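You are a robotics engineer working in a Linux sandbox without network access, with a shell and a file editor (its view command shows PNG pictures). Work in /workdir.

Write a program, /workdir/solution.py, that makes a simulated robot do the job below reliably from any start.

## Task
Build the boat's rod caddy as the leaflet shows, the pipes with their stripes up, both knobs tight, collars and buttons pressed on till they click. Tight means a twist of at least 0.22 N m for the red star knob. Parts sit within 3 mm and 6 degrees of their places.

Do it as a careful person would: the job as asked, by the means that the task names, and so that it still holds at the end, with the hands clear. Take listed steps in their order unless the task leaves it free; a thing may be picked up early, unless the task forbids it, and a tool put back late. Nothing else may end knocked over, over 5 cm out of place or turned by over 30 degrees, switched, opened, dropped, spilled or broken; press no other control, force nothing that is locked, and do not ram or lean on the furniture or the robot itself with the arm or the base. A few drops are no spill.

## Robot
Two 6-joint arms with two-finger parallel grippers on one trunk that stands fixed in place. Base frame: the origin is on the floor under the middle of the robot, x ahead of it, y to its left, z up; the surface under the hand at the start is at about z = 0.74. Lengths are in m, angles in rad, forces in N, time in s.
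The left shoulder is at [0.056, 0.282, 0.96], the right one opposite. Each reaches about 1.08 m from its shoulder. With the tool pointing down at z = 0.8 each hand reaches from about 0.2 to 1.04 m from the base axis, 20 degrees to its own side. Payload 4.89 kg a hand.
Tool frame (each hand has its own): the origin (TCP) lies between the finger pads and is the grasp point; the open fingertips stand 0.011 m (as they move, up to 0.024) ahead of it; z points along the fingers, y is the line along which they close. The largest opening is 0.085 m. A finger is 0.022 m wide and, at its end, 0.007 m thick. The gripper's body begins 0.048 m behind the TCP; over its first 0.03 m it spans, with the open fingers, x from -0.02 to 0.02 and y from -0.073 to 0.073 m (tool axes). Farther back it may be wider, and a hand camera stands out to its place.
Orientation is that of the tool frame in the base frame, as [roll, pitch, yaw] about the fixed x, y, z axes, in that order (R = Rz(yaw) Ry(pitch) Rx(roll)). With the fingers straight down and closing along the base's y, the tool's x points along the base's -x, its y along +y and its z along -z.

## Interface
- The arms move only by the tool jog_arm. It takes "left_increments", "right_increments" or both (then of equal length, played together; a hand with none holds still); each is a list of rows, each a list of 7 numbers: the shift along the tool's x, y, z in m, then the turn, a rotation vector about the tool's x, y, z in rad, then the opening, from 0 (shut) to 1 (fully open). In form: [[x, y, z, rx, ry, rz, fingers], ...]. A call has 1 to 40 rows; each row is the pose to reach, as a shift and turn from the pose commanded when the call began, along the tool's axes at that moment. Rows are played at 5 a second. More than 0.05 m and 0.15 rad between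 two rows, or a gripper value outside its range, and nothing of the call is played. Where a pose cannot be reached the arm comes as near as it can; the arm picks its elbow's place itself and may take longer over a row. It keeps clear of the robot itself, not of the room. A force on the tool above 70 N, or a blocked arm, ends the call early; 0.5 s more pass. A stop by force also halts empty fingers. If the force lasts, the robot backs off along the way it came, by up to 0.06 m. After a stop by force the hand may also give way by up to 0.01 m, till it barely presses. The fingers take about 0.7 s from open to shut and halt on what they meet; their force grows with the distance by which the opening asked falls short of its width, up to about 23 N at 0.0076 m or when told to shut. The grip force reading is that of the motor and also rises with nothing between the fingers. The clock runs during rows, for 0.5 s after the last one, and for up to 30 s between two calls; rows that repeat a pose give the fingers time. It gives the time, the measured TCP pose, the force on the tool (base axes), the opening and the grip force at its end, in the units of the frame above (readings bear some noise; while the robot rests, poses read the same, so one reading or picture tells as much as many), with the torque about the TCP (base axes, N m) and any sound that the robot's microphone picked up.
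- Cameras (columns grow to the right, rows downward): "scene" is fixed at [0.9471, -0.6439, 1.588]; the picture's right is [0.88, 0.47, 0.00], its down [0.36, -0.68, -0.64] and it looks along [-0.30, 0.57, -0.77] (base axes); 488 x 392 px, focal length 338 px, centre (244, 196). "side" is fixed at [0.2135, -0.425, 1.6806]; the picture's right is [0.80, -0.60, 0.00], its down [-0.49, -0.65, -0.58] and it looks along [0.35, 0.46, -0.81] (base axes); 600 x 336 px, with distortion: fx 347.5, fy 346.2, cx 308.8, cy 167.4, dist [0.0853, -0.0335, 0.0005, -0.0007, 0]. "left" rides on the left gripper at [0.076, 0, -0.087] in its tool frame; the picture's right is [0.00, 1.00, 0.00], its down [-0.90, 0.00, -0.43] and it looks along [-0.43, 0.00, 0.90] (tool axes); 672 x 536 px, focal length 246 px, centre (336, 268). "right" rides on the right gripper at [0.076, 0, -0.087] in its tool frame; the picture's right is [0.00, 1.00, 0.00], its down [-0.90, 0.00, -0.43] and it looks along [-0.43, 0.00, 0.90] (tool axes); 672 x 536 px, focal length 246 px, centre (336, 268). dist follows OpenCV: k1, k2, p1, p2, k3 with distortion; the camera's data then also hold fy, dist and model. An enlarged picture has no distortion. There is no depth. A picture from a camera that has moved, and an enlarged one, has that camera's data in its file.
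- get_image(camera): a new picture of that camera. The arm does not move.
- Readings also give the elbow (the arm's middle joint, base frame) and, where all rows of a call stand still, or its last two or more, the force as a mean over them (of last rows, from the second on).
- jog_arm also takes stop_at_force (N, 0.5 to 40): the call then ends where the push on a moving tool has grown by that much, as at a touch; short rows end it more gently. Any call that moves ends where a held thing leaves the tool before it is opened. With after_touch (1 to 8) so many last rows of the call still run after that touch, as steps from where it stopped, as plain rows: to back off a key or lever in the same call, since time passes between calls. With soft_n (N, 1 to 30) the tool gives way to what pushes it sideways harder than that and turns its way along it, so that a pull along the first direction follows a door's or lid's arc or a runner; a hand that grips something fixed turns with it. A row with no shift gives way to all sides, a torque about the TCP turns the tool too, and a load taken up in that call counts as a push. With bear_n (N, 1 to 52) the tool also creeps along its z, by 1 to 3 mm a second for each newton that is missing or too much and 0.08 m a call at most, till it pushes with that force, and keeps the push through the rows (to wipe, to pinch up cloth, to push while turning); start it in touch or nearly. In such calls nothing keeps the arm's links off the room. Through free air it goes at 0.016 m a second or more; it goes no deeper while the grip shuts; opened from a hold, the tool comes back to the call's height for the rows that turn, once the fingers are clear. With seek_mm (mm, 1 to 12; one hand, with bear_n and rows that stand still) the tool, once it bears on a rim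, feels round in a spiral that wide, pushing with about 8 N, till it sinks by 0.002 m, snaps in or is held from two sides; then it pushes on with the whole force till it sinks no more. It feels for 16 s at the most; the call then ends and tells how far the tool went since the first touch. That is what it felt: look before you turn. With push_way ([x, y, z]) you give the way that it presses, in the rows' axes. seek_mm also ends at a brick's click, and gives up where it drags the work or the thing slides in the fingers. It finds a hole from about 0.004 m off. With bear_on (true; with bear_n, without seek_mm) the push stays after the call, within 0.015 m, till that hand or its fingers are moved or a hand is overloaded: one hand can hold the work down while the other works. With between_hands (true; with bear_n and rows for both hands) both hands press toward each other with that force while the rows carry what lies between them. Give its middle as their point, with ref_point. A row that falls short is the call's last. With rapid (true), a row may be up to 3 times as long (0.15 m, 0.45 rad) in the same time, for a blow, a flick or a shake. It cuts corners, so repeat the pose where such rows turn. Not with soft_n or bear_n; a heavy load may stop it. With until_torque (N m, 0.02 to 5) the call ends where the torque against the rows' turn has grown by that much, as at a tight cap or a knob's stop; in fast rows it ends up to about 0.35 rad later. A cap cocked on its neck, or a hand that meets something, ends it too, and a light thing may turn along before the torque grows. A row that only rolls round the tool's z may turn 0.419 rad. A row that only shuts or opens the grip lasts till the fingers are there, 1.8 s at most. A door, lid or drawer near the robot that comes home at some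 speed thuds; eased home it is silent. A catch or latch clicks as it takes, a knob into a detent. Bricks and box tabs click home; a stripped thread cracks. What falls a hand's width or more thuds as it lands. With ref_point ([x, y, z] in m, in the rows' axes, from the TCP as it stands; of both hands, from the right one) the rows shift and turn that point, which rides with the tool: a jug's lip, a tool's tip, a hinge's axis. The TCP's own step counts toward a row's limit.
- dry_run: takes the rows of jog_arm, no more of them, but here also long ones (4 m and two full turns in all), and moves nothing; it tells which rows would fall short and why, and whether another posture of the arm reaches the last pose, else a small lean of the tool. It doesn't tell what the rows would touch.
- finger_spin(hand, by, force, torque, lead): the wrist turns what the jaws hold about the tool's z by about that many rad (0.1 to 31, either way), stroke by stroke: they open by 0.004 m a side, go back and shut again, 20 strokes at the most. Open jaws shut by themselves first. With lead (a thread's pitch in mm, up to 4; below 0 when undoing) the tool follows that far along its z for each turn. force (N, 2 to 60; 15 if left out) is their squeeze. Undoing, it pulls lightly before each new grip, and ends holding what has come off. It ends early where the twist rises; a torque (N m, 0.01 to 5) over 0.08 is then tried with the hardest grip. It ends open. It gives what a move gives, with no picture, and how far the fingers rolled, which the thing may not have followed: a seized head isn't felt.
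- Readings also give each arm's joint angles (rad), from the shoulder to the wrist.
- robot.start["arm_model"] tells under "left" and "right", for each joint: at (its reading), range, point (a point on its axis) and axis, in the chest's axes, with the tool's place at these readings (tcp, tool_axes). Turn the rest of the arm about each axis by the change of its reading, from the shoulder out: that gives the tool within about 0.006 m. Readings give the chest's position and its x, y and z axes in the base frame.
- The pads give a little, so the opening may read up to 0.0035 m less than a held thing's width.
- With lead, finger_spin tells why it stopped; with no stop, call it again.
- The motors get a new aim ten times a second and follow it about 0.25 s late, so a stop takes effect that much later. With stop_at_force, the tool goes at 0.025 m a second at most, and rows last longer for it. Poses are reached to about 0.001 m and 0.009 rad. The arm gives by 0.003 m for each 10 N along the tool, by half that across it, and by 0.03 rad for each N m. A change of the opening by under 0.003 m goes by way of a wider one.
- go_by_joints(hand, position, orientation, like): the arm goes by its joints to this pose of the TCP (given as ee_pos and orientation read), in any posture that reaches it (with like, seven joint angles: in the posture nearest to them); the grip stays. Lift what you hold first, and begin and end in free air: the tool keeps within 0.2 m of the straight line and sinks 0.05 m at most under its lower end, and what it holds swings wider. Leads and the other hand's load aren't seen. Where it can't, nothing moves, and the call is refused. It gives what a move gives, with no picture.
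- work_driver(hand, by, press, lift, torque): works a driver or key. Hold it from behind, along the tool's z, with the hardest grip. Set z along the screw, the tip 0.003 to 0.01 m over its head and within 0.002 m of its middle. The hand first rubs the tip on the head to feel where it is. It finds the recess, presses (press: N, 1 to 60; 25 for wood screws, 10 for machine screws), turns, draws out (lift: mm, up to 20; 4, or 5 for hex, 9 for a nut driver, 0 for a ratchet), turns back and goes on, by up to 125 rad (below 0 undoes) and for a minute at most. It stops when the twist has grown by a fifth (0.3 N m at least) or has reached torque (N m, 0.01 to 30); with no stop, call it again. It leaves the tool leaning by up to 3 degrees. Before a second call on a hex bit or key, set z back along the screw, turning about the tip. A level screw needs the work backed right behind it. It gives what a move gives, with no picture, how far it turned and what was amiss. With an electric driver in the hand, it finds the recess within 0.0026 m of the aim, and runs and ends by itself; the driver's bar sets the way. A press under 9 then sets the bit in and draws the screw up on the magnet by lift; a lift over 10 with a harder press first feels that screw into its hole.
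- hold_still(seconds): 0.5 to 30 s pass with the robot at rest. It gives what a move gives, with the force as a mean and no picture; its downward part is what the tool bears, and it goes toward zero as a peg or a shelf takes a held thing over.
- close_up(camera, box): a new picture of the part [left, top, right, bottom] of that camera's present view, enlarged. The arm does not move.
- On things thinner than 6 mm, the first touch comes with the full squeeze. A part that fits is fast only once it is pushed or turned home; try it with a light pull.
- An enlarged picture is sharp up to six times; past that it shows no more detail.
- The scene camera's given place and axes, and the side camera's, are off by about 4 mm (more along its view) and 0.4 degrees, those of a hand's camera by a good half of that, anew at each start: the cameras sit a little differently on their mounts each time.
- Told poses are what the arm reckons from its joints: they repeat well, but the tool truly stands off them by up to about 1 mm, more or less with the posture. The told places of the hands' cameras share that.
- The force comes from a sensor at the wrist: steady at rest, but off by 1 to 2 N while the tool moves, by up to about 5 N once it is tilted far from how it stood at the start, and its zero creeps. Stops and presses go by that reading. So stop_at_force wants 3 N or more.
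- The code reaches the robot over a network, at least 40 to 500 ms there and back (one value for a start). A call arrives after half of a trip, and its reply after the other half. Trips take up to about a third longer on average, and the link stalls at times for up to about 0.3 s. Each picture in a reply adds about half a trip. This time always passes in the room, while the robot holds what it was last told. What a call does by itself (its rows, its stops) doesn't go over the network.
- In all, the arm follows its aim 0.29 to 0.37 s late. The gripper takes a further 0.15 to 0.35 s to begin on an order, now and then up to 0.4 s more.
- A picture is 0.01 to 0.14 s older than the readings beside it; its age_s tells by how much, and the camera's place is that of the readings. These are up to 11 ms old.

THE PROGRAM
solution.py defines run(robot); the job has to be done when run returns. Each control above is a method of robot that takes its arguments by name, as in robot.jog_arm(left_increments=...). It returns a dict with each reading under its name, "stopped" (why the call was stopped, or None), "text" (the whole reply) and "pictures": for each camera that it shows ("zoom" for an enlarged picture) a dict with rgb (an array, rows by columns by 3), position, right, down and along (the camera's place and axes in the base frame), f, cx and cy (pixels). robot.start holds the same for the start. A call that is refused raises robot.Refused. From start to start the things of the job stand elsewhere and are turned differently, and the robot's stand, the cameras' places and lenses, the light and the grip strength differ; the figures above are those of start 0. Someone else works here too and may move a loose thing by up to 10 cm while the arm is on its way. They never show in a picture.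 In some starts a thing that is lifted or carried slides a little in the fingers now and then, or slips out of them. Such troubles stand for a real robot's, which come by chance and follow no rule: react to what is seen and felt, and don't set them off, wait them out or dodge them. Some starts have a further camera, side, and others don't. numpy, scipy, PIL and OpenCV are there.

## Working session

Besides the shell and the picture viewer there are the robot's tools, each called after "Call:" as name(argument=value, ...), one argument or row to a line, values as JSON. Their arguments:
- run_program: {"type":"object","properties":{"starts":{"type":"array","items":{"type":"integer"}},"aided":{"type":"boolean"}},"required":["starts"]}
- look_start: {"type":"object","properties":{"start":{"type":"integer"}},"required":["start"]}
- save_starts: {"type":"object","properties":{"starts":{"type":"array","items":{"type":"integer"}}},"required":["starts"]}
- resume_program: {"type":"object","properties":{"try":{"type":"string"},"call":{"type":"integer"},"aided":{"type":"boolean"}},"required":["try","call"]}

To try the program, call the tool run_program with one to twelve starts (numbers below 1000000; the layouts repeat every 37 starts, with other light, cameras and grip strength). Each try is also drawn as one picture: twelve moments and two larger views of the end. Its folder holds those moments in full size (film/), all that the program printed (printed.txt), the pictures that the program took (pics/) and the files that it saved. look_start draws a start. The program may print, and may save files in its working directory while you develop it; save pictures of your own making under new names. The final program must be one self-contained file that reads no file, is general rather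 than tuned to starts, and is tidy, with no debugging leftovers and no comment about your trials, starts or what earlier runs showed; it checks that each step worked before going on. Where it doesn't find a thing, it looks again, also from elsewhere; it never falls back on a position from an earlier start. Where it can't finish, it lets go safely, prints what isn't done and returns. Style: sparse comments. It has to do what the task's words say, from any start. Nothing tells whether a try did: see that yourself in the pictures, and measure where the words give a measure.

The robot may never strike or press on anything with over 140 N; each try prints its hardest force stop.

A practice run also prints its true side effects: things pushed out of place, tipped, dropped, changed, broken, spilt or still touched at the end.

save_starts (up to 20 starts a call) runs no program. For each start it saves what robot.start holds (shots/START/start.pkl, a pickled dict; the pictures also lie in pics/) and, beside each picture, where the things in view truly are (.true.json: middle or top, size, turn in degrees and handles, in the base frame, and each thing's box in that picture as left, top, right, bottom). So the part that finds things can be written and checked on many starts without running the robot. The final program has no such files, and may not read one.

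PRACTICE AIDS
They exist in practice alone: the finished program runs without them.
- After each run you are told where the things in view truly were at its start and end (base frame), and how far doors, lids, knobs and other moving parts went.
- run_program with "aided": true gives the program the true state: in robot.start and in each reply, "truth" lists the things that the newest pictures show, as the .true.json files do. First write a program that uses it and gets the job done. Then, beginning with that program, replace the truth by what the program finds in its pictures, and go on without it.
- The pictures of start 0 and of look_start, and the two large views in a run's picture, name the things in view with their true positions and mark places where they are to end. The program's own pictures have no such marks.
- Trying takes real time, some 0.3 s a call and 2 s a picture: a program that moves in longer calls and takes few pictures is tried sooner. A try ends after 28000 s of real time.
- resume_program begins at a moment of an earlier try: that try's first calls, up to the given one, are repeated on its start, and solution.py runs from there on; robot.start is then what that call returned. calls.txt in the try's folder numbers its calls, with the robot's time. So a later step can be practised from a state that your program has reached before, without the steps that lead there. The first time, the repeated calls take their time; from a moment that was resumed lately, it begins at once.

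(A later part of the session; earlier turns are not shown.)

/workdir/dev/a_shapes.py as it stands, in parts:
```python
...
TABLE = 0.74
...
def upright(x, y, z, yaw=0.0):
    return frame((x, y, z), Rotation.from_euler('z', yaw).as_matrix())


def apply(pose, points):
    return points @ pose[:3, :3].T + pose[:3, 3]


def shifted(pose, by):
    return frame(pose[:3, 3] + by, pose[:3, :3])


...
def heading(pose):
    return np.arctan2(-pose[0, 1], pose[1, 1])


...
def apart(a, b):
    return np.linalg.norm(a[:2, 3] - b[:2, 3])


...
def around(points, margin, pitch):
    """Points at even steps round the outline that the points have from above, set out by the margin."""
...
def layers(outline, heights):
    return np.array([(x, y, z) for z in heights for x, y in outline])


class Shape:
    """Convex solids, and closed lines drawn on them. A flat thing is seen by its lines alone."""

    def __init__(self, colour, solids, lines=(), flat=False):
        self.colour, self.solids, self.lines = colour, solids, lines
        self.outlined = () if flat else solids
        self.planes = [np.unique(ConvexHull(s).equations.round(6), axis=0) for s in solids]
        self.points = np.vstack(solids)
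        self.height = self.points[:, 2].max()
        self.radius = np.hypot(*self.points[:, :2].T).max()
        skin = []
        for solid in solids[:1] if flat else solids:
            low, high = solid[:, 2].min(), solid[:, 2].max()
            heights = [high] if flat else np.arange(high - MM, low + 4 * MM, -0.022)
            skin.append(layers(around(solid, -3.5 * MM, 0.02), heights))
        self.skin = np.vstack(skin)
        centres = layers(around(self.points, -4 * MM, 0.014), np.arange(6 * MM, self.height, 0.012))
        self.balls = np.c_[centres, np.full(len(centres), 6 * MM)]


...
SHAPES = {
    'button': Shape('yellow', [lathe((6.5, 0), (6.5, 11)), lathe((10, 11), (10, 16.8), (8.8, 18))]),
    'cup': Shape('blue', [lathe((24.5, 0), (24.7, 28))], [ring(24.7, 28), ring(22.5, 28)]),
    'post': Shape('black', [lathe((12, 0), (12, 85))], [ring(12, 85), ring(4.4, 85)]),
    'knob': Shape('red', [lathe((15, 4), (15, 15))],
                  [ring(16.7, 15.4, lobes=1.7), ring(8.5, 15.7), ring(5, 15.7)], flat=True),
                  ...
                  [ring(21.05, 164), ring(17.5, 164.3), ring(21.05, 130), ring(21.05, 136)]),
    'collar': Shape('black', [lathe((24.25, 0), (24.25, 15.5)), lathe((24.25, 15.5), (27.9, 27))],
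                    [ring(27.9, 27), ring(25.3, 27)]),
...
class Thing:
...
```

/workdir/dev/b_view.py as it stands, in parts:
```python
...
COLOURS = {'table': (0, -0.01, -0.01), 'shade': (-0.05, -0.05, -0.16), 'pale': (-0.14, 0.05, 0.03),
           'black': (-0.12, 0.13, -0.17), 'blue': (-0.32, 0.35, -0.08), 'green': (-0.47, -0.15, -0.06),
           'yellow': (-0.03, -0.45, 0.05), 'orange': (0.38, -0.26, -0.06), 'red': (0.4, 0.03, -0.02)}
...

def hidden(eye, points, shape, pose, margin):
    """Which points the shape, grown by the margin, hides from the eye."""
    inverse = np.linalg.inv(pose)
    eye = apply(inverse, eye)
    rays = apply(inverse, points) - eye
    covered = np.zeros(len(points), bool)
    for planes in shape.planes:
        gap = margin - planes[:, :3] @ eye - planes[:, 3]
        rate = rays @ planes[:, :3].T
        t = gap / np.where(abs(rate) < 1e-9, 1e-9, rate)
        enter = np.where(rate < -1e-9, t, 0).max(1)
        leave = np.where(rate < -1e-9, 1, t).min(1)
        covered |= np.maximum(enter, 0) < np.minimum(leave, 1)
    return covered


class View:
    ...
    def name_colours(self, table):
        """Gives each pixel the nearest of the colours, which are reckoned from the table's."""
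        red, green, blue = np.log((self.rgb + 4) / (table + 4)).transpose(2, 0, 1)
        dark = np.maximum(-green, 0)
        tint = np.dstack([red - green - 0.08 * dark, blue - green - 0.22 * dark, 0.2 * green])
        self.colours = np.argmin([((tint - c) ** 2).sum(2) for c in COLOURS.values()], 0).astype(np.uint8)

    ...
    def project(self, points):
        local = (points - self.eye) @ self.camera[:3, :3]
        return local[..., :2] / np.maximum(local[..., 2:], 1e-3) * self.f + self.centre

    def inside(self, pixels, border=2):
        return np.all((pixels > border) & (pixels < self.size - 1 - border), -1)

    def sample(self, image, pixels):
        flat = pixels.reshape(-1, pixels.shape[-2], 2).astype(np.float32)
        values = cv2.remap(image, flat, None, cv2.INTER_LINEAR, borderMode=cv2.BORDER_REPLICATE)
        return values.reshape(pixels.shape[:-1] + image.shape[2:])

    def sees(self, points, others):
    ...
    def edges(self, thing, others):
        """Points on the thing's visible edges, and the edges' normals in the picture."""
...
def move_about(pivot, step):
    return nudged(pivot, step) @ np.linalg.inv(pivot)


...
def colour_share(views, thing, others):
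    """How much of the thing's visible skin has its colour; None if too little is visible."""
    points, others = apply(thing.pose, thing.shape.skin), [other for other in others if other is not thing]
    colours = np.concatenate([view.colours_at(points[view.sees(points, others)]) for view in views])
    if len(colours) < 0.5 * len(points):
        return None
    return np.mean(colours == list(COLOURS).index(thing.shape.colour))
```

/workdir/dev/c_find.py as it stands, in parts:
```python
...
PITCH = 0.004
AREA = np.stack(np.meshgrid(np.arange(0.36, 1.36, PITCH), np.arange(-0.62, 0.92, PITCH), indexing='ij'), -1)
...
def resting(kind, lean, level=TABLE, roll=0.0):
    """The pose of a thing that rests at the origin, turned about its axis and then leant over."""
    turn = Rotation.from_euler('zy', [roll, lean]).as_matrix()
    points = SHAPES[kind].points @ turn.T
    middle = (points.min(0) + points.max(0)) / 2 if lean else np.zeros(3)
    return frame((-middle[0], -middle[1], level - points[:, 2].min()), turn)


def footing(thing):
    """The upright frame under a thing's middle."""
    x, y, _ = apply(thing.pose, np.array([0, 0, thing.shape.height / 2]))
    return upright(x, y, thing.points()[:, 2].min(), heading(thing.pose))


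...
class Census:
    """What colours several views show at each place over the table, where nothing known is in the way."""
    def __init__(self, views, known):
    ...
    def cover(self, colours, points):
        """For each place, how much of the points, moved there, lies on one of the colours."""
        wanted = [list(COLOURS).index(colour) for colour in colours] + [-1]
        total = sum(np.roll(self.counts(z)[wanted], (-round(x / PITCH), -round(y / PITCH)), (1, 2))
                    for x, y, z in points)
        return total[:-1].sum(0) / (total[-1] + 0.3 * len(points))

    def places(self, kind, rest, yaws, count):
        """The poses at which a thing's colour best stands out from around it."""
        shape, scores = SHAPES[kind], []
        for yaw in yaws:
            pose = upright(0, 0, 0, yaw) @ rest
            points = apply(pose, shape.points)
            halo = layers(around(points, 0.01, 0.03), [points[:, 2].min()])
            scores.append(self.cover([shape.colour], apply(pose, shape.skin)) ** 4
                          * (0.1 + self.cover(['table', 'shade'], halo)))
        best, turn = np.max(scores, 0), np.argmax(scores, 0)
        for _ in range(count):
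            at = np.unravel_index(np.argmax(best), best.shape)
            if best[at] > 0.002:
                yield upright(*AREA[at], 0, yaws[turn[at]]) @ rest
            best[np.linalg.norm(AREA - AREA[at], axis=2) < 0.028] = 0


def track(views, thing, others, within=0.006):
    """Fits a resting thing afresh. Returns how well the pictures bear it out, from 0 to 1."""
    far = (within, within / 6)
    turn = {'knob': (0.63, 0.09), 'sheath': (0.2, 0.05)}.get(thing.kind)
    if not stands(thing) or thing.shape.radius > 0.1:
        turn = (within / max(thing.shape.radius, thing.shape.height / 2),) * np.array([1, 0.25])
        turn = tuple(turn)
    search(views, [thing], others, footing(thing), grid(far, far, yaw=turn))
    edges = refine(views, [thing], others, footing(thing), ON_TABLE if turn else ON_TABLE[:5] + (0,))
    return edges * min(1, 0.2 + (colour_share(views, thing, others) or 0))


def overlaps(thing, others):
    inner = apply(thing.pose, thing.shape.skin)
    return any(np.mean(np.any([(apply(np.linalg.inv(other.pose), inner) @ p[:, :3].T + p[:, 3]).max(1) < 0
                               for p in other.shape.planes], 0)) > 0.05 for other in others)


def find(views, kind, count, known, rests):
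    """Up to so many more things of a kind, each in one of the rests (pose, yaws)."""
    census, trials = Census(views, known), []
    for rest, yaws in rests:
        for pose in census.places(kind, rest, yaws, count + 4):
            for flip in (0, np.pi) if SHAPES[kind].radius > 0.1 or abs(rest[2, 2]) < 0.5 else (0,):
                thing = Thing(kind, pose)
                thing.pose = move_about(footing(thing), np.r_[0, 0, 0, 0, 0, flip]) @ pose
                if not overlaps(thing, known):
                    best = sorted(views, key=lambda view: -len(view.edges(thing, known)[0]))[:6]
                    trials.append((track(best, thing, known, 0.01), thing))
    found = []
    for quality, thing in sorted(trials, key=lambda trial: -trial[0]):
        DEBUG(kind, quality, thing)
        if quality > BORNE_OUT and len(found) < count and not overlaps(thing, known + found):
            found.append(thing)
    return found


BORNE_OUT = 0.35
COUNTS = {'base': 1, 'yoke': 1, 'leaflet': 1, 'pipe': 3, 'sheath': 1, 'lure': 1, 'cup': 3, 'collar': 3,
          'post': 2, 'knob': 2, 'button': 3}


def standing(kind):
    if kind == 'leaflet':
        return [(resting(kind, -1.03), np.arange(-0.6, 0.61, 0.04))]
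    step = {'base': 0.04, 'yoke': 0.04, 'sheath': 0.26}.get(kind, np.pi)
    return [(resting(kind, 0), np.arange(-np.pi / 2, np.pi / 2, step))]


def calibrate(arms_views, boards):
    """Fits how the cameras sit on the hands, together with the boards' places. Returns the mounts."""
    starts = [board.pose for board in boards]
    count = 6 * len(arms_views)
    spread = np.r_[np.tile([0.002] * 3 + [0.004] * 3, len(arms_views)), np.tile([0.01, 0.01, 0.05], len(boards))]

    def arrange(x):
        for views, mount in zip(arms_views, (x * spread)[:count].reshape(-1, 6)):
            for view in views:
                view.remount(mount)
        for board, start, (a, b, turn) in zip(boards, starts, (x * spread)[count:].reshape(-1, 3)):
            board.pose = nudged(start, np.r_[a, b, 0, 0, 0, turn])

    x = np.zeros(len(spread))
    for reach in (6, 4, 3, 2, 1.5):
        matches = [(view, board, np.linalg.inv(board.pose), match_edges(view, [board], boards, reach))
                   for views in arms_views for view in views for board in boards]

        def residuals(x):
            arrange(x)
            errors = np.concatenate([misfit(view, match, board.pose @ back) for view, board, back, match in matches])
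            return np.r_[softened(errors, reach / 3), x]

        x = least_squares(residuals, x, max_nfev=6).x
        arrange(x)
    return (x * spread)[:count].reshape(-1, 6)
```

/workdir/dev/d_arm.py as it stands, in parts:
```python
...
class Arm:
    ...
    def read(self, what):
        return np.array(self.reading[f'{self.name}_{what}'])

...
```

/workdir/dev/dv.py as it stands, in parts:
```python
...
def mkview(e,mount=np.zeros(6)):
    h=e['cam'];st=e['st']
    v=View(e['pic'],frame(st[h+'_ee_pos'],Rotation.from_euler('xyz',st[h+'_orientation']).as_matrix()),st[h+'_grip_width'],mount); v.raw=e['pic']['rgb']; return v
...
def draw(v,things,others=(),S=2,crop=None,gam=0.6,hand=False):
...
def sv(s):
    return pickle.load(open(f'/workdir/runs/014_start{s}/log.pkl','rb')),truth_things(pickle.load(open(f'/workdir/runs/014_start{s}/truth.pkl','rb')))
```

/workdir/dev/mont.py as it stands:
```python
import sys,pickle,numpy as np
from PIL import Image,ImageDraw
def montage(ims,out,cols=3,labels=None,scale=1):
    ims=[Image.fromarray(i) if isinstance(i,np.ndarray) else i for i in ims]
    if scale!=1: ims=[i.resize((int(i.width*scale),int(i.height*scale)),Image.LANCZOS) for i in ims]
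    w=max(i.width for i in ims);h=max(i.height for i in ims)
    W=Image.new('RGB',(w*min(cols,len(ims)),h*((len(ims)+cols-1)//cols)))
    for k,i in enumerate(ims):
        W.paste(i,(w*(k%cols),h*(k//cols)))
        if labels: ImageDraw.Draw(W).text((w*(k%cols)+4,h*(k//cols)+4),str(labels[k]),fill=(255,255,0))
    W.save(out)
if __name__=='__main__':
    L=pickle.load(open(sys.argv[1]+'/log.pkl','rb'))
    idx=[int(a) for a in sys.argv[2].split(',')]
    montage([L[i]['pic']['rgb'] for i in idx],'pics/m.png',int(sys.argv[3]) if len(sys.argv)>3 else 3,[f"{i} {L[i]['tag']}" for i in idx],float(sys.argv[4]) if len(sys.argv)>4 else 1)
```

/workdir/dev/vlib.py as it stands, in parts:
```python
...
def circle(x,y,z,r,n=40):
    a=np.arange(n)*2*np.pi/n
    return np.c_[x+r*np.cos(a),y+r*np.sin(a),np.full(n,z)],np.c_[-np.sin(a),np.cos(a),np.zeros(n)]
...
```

View /workdir/pics/m.png

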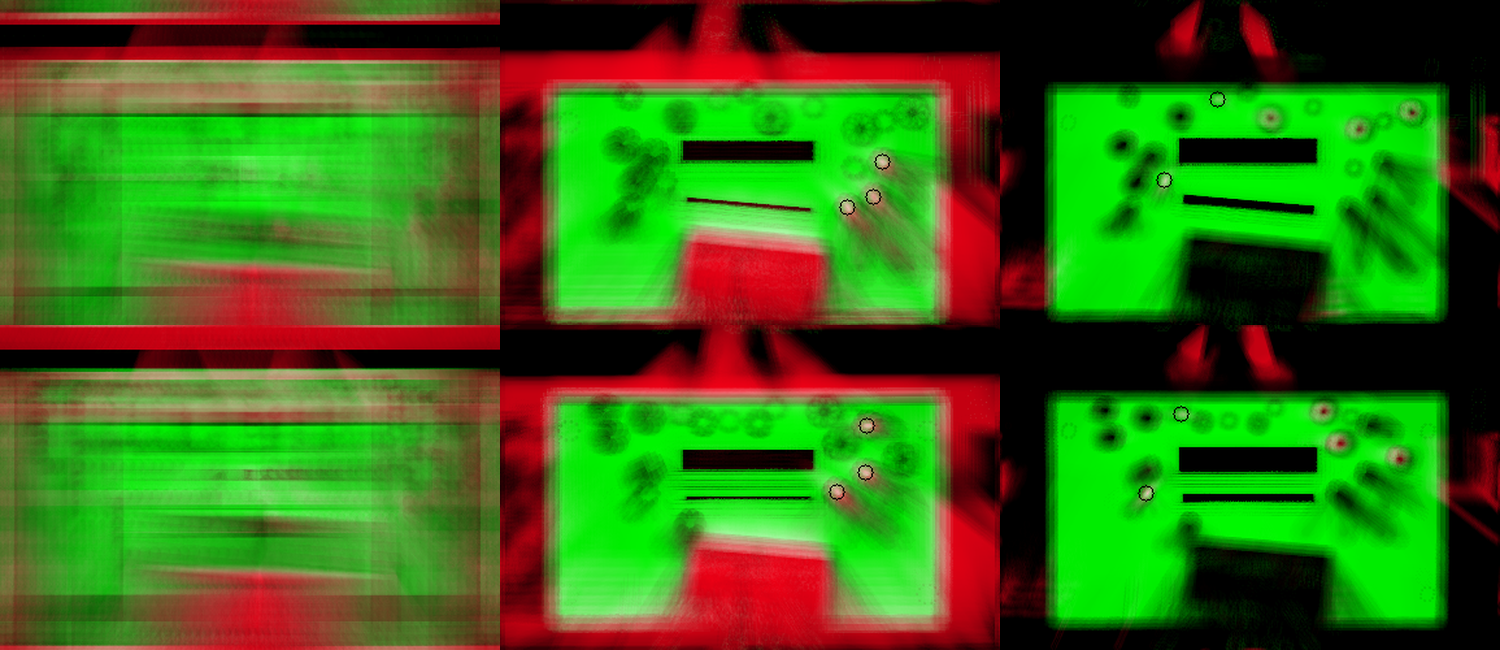

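```bash
cd /workdir; cat >> dev/dv.py <<'E'
G=np.array([(x,y,.74) for x in np.arange(.62,1.0,.01) for y in np.arange(-.3,.6,.01)])
DEBUG=lambda *a:0
PAL=np.array([(140,90,60),(70,45,30),(230,230,230),(0,0,0),(0,0,255),(0,160,0),(255,255,0),(255,140,0),(255,0,0)],np.uint8)
def svv(s):
    L,T=sv(s); V=[]
    for cam in('left','right'):
        vs=[mkview(e) for e in L if e['cam']==cam]
        tab=np.median(np.vstack([v.sample(v.rgb,v.project(G[v.sees(G,[])])) for v in vs[:3]]),0)
        for v in vs: v.name_colours(tab)
        V+=vs
    return V,T
E
cat > dev/t2.py <<'E'
exec(open('dev/dv.py').read())
ims=[]
for s in (1,3,12):
    V,T=svv(s)
    t=[t for t in T if t.kind=='post'][0]; row=[[],[]]
    for v in V:
        c=v.project(apply(t.pose,np.array([0,0,.05]))).astype(int)
        if v.inside(c,50) and len(row[0])<6:
            sl=np.s_[c[1]-50:c[1]+50,c[0]-50:c[0]+50]; row[0].append(v.raw[sl]); row[1].append(PAL[v.colours[sl]])
    ims+=[np.vstack(p) for p in zip(*row)]+[np.zeros((200,100,3),np.uint8)]*(6-len(row[0]))
montage(ims,'pics/m.png',18)
E
python3 dev/t2.py
```

```text
(no output)
```

View /workdir/pics/m.png

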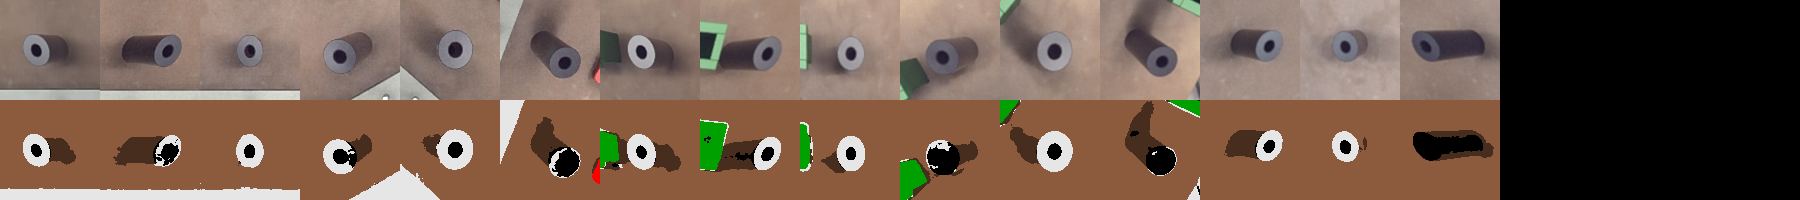

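```bash
cd /workdir; python3 - <<'E'
s=open('dev/a_shapes.py').read()
s=s.replace("def __init__(self, colour, solids","def __init__(self, colours, solids").replace("self.colour, self.solids, self.lines = colour, solids","self.colours, self.solids, self.lines = colours.split(), solids")
s=s.replace("'post': Shape('black',","'post': Shape('black shade pale',").replace("'collar': Shape('black',","'collar': Shape('black shade',")
open('dev/a_shapes.py','w').write(s)
s=open('dev/b_view.py').read()
s=s.replace("np.mean(colours == list(COLOURS).index(thing.shape.colour))","np.isin(colours, numbered(thing.shape.colours)).mean()")
s=s.replace("def hidden(eye","def numbered(colours):\n    return [list(COLOURS).index(colour) for colour in colours]\n\n\ndef hidden(eye")
open('dev/b_view.py','w').write(s)
s=open('dev/c_find.py').read()
s=s.replace("wanted = [list(COLOURS).index(colour) for colour in colours] + [-1]","wanted = numbered(colours) + [-1]")
a=s.index("    def places("); b=s.index("def track(")
s=s[:a]+'''    def places(self, kind, rests):
        """The poses, best first, at which a thing's colour stands out from the table around it."""
        shape, scores = SHAPES[kind], []
        for pose in rests:
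            points, skin = apply(pose, shape.points), apply(pose, shape.skin)
            tiers = np.array_split(skin[np.argsort(skin[:, 2], kind='stable')], 3 if shape.height > 0.06 and shape.outlined else 1)
            score = np.prod([self.cover(shape.colours, tier) for tier in tiers], 0) ** (3 / len(tiers))
            halo = layers(around(points, 0.01, 0.03), [points[:, 2].min()])
            scores.append(score * (0.05 + self.cover(['table', 'shade'], halo)))
        best, rest = np.max(scores, 0), np.argmax(scores, 0)
        while best.max() > 0.004:
            at = np.unravel_index(np.argmax(best), best.shape)
            yield shifted(rests[rest[at]], [*AREA[at], 0])
            best[np.linalg.norm(AREA - AREA[at], axis=2) < 0.028] = 0


'''+s[b:]
a=s.index("def find("); b=s.index("BORNE_OUT = ")
s=s[:a]+'''def find(views, kind, count, known, rests):
    """Up to so many more things of a kind, each in one of the poses at rest."""
    trials, found = [], []
    for pose in itertools.islice(Census(views, known).places(kind, rests), 14):
        for flip in (0, np.pi) if kind in ('base', 'yoke') or abs(pose[2, 2]) < 0.3 else (0,):
            thing = Thing(kind, pose)
            thing.pose = move_about(footing(thing), np.r_[0, 0, 0, 0, 0, flip]) @ pose
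            if not overlaps(thing, known):
                best = sorted(views, key=lambda view: -len(view.edges(thing, known)[0]))[:6]
                trials.append((track(best, thing, known, 0.01), thing))
        found = []
        for quality, thing in sorted(trials, key=lambda trial: -trial[0]):
            if quality > BORNE_OUT and len(found) < count and not overlaps(thing, known + found):
                found.append(thing)
                least = quality
        if len(found) == count and least > 0.65:
            break
    DEBUG(kind, trials)
    return found


'''+s[b:]
a=s.index("def standing("); b=s.index("def calibrate")
s=s[:a]+'''def standing(kind):
    widest, lean = (0.6, -1.03) if kind == 'leaflet' else (np.pi / 2, 0)
    step = {'base': 0.04, 'yoke': 0.04, 'leaflet': 0.04, 'sheath': 0.26}.get(kind, np.pi)
    return [upright(0, 0, 0, yaw) @ resting(kind, lean) for yaw in np.arange(-widest, widest, step)]


'''+s[b:]
open('dev/c_find.py','w').write(s)
E
cat > dev/t.py <<'E'
exec(open('dev/dv.py').read())
import time
ims=[]
for s in [int(a) for a in sys.argv[1:]]:
    V,T=svv(s); t0=time.time(); known=[]; out=''
    for k in ['base','yoke']+list(COUNTS):
        Q=[]; DEBUG=lambda k,tr:Q.extend(sorted([round(float(q),2) for q,t in tr])[::-1])
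        f=find(V,k,COUNTS[k],known,standing(k)); known+=f
        e=[min([apart(a.pose,t.pose) for a in f]+[9]) for t in T if t.kind==k]; n=len(Q); Q+=[0]*4
        out+=f" {k[:3]} {Q[COUNTS[k]-1]}/{Q[COUNTS[k]]}({n})"+(f"e{max(e)*1e3:.0f}" if e else '')+(f"h{heading(f[0].pose):.1f}" if f and k in('base','yoke') else '')
        if k=='yoke' and out.count('yok')==1: calibrate([V[:6],V[6:]],known); known=[]
    print(s,out,round(time.time()-t0),flush=True); ims+=[draw(V[2],known,S=1)]
montage(ims,'pics/m.png',4,scale=.7)
E
export OMP_NUM_THREADS=1 OPENBLAS_NUM_THREADS=1; python3 dev/t.py 2 10 0 1 3 5 > /tmp/a.txt & python3 dev/t.py 6 8 12 14 15 19; wait; cat /tmp/a.txt
```

```text
6  bas 0.65/0.44(28)h0.0 yok 0.69/0.44(2)e4h-0.0 bas 1.0/0.59(8)h-0.0 yok 1.0/0.59(2)e1h-0.0 lea 0.84/0(1) pip 0.92/0(3)e1 she 0.84/0(1)e1 lur 0.93/0(1)e1 cup 0.54/0.46(14)e5 col 0.66/0(3)e1 pos 0.8/0(2)e1 kno 0.63/0.22(7) but 0.58/0(3)e1 33
8  bas 0.61/0.4(28)h-0.0 yok 0.8/0.49(2)e2h-0.0 bas 0.98/0.59(2)h-0.0 yok 1.0/0.59(2)e1h-0.0 lea 0.85/0(1) pip 0.88/0(3)e1 she 0.94/0(1)e1 lur 0.94/0(1)e2 cup 0.63/0.18(14)e2 col 0.66/0(3)e1 pos 0.9/0(2)e1 kno 0.46/0.26(6) but 0.52/0(3)e1 28
12  bas 0.66/0.41(2)h0.0 yok 0.66/0.42(2)e4h0.0 bas 1.0/0.59(2)h0.0 yok 1.0/0.58(2)e2h0.0 lea 0.83/0(1) pip 0.13/0.13(14)e235 she 0.9/0(1)e1 lur 0.75/0(1)e1 cup 0.65/0.18(14)e5 col 0.67/0(3)e1 pos 0.81/0(2)e2 kno 0.62/0.23(6) but 0.42/0(3)e1 28
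14  bas 0.52/0.5(28)h-3.1 yok 0.61/0.43(28)e6h-0.0 bas 1.0/0.6(2)h-0.0 yok 1.0/0.58(2)e1h-0.0 lea 0.81/0(1) pip 0.15/0.12(14)e466 she 0.86/0(1)e2 lur 0.85/0(1)e1 cup 0.76/0(3)e4 col 0.65/0.25(13)e2 pos 0.95/0(2)e2 kno 0.64/0.19(5) but 0.62/0(3)e1 44
15  bas 0.73/0.43(20)h0.0 yok 0.86/0.51(2)e1h0.1 bas 1.0/0.59(6)h0.0 yok 1.0/0.59(2)e1h0.1 lea 0.92/0(1) pip 0.94/0(3)e1 she 0.93/0(1)e1 lur 0.94/0(1)e1 cup 0.69/0(3)e2 col 0.77/0(3)e2 pos 0.94/0(2)e2 kno 0.64/0.15(5) but 0.58/0(3)e1 29
19  bas 0.69/0.37(2)h-0.0 yok 0.89/0.54(2)e3h-0.0 bas 0.97/0.58(2)h-0.0 yok 1.0/0.59(2)e1h-0.0 lea 0.83/0(1) pip 0.83/0.13(10)e2 she 0.95/0(1)e1 lur 0.9/0(1)e1 cup 0.82/0(3)e0 col 0.66/0(3)e2 pos 0.95/0(2)e2 kno 0.63/0.15(6) but 0.59/0.0(4)e1 24
2  bas 0.6/0.51(28)h0.0 yok 0.77/0.48(2)e2h-0.1 bas 0.99/0.58(2)h-0.0 yok 0.99/0.58(2)e1h-0.1 lea 0.84/0(1) pip 0.92/0(3)e1 she 0.96/0(1)e1 lur 0.94/0(1)e1 cup 0.55/0.29(14)e3 col 0.64/0.38(14)e3 pos 0.88/0(2)e1 kno 0.55/0.22(5) but 0.63/0(3)e2 34
10  bas 0.68/0.47(2)h0.0 yok 0.6/0.46(28)e1h0.0 bas 1.0/0.59(2)h-0.0 yok 1.0/0.58(2)e1h0.0 lea 0.88/0(1) pip 0.98/0(3)e1 she 0.92/0(1)e1 lur 0.93/0(1)e2 cup 0.78/0(3)e1 col 0.72/0(3)e1 pos 0.94/0(2)e2 kno 0.65/0.21(7) but 0.57/0(3)e1 30
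0  bas 0.57/0.53(28)h0.0 yok 0.77/0.49(2)e1h-0.0 bas 0.99/0.59(2)h0.0 yok 1.0/0.59(2)e1h0.0 lea 0.81/0(1) pip 0.93/0(3)e1 she 0.95/0(1)e1 lur 0.98/0(1)e1 cup 0.77/0(3)e2 col 0.73/0(3)e1 pos 0.97/0(2)e1 kno 0.65/0.15(5) but 0.65/0(3)e1 30
1  bas 0.57/0.49(28)h0.0 yok 0.65/0.42(2)e5h0.0 bas 1.0/0.6(2)h-0.0 yok 1.0/0.58(2)e1h0.0 lea 0.91/0(1) pip 0.86/0.1(4)e1 she 0.88/0(1)e1 lur 0.94/0(1)e1 cup 0.69/0(3)e3 col 0.79/0(3)e2 pos 0.88/0(2)e1 kno 0.61/0.27(7) but 0.68/0(3)e1 29
3  bas 0.65/0.55(28)h-0.0 yok 0.68/0.41(2)e1h-0.0 bas 1.0/0.6(2)h0.0 yok 1.0/0.58(2)e0h-0.0 lea 0.91/0(1) pip 0.93/0.11(6)e1 she 0.88/0(1)e1 lur 0.87/0(1)e1 cup 0.6/0.22(14)e2 col 0.77/0(3)e1 pos 0.89/0(2)e1 kno 0.56/0.15(7) but 0.62/0(3)e1 32
5  bas 0.63/0.56(28)h-0.0 yok 0.67/0.43(2)e2h0.0 bas 0.99/0.6(2)h-0.0 yok 1.0/0.58(2)e1h0.0 lea 0.81/0(1) pip 0.72/0(3)e1 she 0.93/0(1)e1 lur 0.93/0(1)e1 cup 0.81/0(3)e1 col 0.76/0(3)e2 pos 0.92/0.07(3)e1 kno 0.85/0(2) but 0.65/0(3)e1 30
```

```bash
cd /workdir; python3 - <<'E'
s=open('dev/c_find.py').read()
s=s.replace("def places(self, kind, rests):","def places(self, kind, rests, table):").replace("best, rest = np.max(scores, 0), np.argmax(scores, 0)","best, rest = np.max(scores, 0) * (table > 0.4 * min(shape.radius, 0.04)), np.argmax(scores, 0)")
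s=s.replace("    def places(",'''    def table(self):
        """How far inside the table's edge each place lies."""
        wood = (self.cover(['table'], [(0, 0, TABLE)]) > 0.55).astype(np.uint8)
        wood = cv2.morphologyEx(wood, cv2.MORPH_OPEN, np.ones((5, 5), np.uint8))
        outlines = cv2.findContours(wood, cv2.RETR_EXTERNAL, cv2.CHAIN_APPROX_SIMPLE)[0]
        top = cv2.fillConvexPoly(0 * wood, cv2.convexHull(max(outlines, key=cv2.contourArea)), 1)
        return cv2.distanceTransform(top, cv2.DIST_L2, 5) * PITCH

    def places(''')
s=s.replace("def find(views, kind, count, known, rests):","def find(views, table, kind, count, known, rests):").replace("places(kind, rests), 14)","places(kind, rests, table), 12)")
s=s.replace("least > 0.65","least > 0.55")
open('dev/c_find.py','w').write(s)
s=open('dev/t.py').read()
s=s.replace("out=''","out=''; TB=Census(V,[]).table()").replace("find(V,k","find(V,TB,k").replace("ims+=[draw(V[2],known,S=1)]","ims+=[np.uint8(np.clip(TB*2000+80*(TB>0),0,255))]; ims[-1]=np.dstack([ims[-1]]*3); [cv2.circle(ims[-1],(int((footing(t)[1,3]+.62)/PITCH),int((footing(t)[0,3]-.36)/PITCH)),3,(255,0,0),-1) for t in known]")
open('dev/t.py','w').write(s)
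E
export OMP_NUM_THREADS=1 OPENBLAS_NUM_THREADS=1; python3 dev/t.py 5 19 > /tmp/a.txt & python3 dev/t.py 12 14 2; wait; cat /tmp/a.txt
```

```text
12  bas 0.66/0.41(2)h0.0 yok 0.66/0.42(2)e4h0.0 bas 1.0/0.59(2)h0.0 yok 1.0/0.58(2)e2h0.0 lea 0.83/0(1) pip 0.77/0.07(10)e2 she 0.9/0(1)e1 lur 0.78/0(1)e0 cup 0.65/0(3)e5 col 0.67/0(3)e1 pos 0.81/0(2)e2 kno 0.62/0(2) but 0.73/0(3)e1 23
14  bas 0.52/0.5(24)h-3.1 yok 0.61/0.43(2)e6h-0.0 bas 1.0/0.6(2)h-0.0 yok 1.0/0.58(2)e1h-0.0 lea 0.81/0(1) pip 0.74/0(3)e2 she 0.86/0(1)e2 lur 0.85/0(1)e1 cup 0.76/0(3)e4 col 0.65/0(3)e2 pos 0.95/0(2)e2 kno 0.64/0(2) but 0.62/0(3)e1 27
2  bas 0.6/0.32(2)h0.0 yok 0.77/0.48(2)e2h-0.1 bas 0.99/0.58(2)h-0.0 yok 0.99/0.58(2)e1h-0.1 lea 0.84/0(1) pip 0.92/0(3)e1 she 0.96/0(1)e1 lur 0.94/0(1)e1 cup 0.55/0(3)e3 col 0.64/0.16(5)e3 pos 0.88/0(2)e1 kno 0.55/0(2) but 0.63/0(3)e2 12
5  bas 0.63/0.36(2)h-0.0 yok 0.67/0.43(2)e2h0.0 bas 0.99/0.6(2)h-0.0 yok 1.0/0.58(2)e1h0.0 lea 0.81/0(1) pip 0.72/0(3)e1 she 0.93/0(1)e1 lur 0.93/0(1)e1 cup 0.81/0(3)e1 col 0.76/0(3)e2 pos 0.92/0.07(3)e1 kno 0.85/0(2) but 0.65/0(3)e1 16
19  bas 0.69/0.37(2)h-0.0 yok 0.89/0.54(2)e3h-0.0 bas 0.97/0.58(2)h-0.0 yok 1.0/0.59(2)e1h-0.0 lea 0.83/0(1) pip 0.83/0(3)e2 she 0.95/0(1)e1 lur 0.9/0(1)e1 cup 0.82/0(3)e0 col 0.66/0(3)e2 pos 0.95/0(2)e2 kno 0.63/0(2) but 0.59/0(3)e1 16
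```

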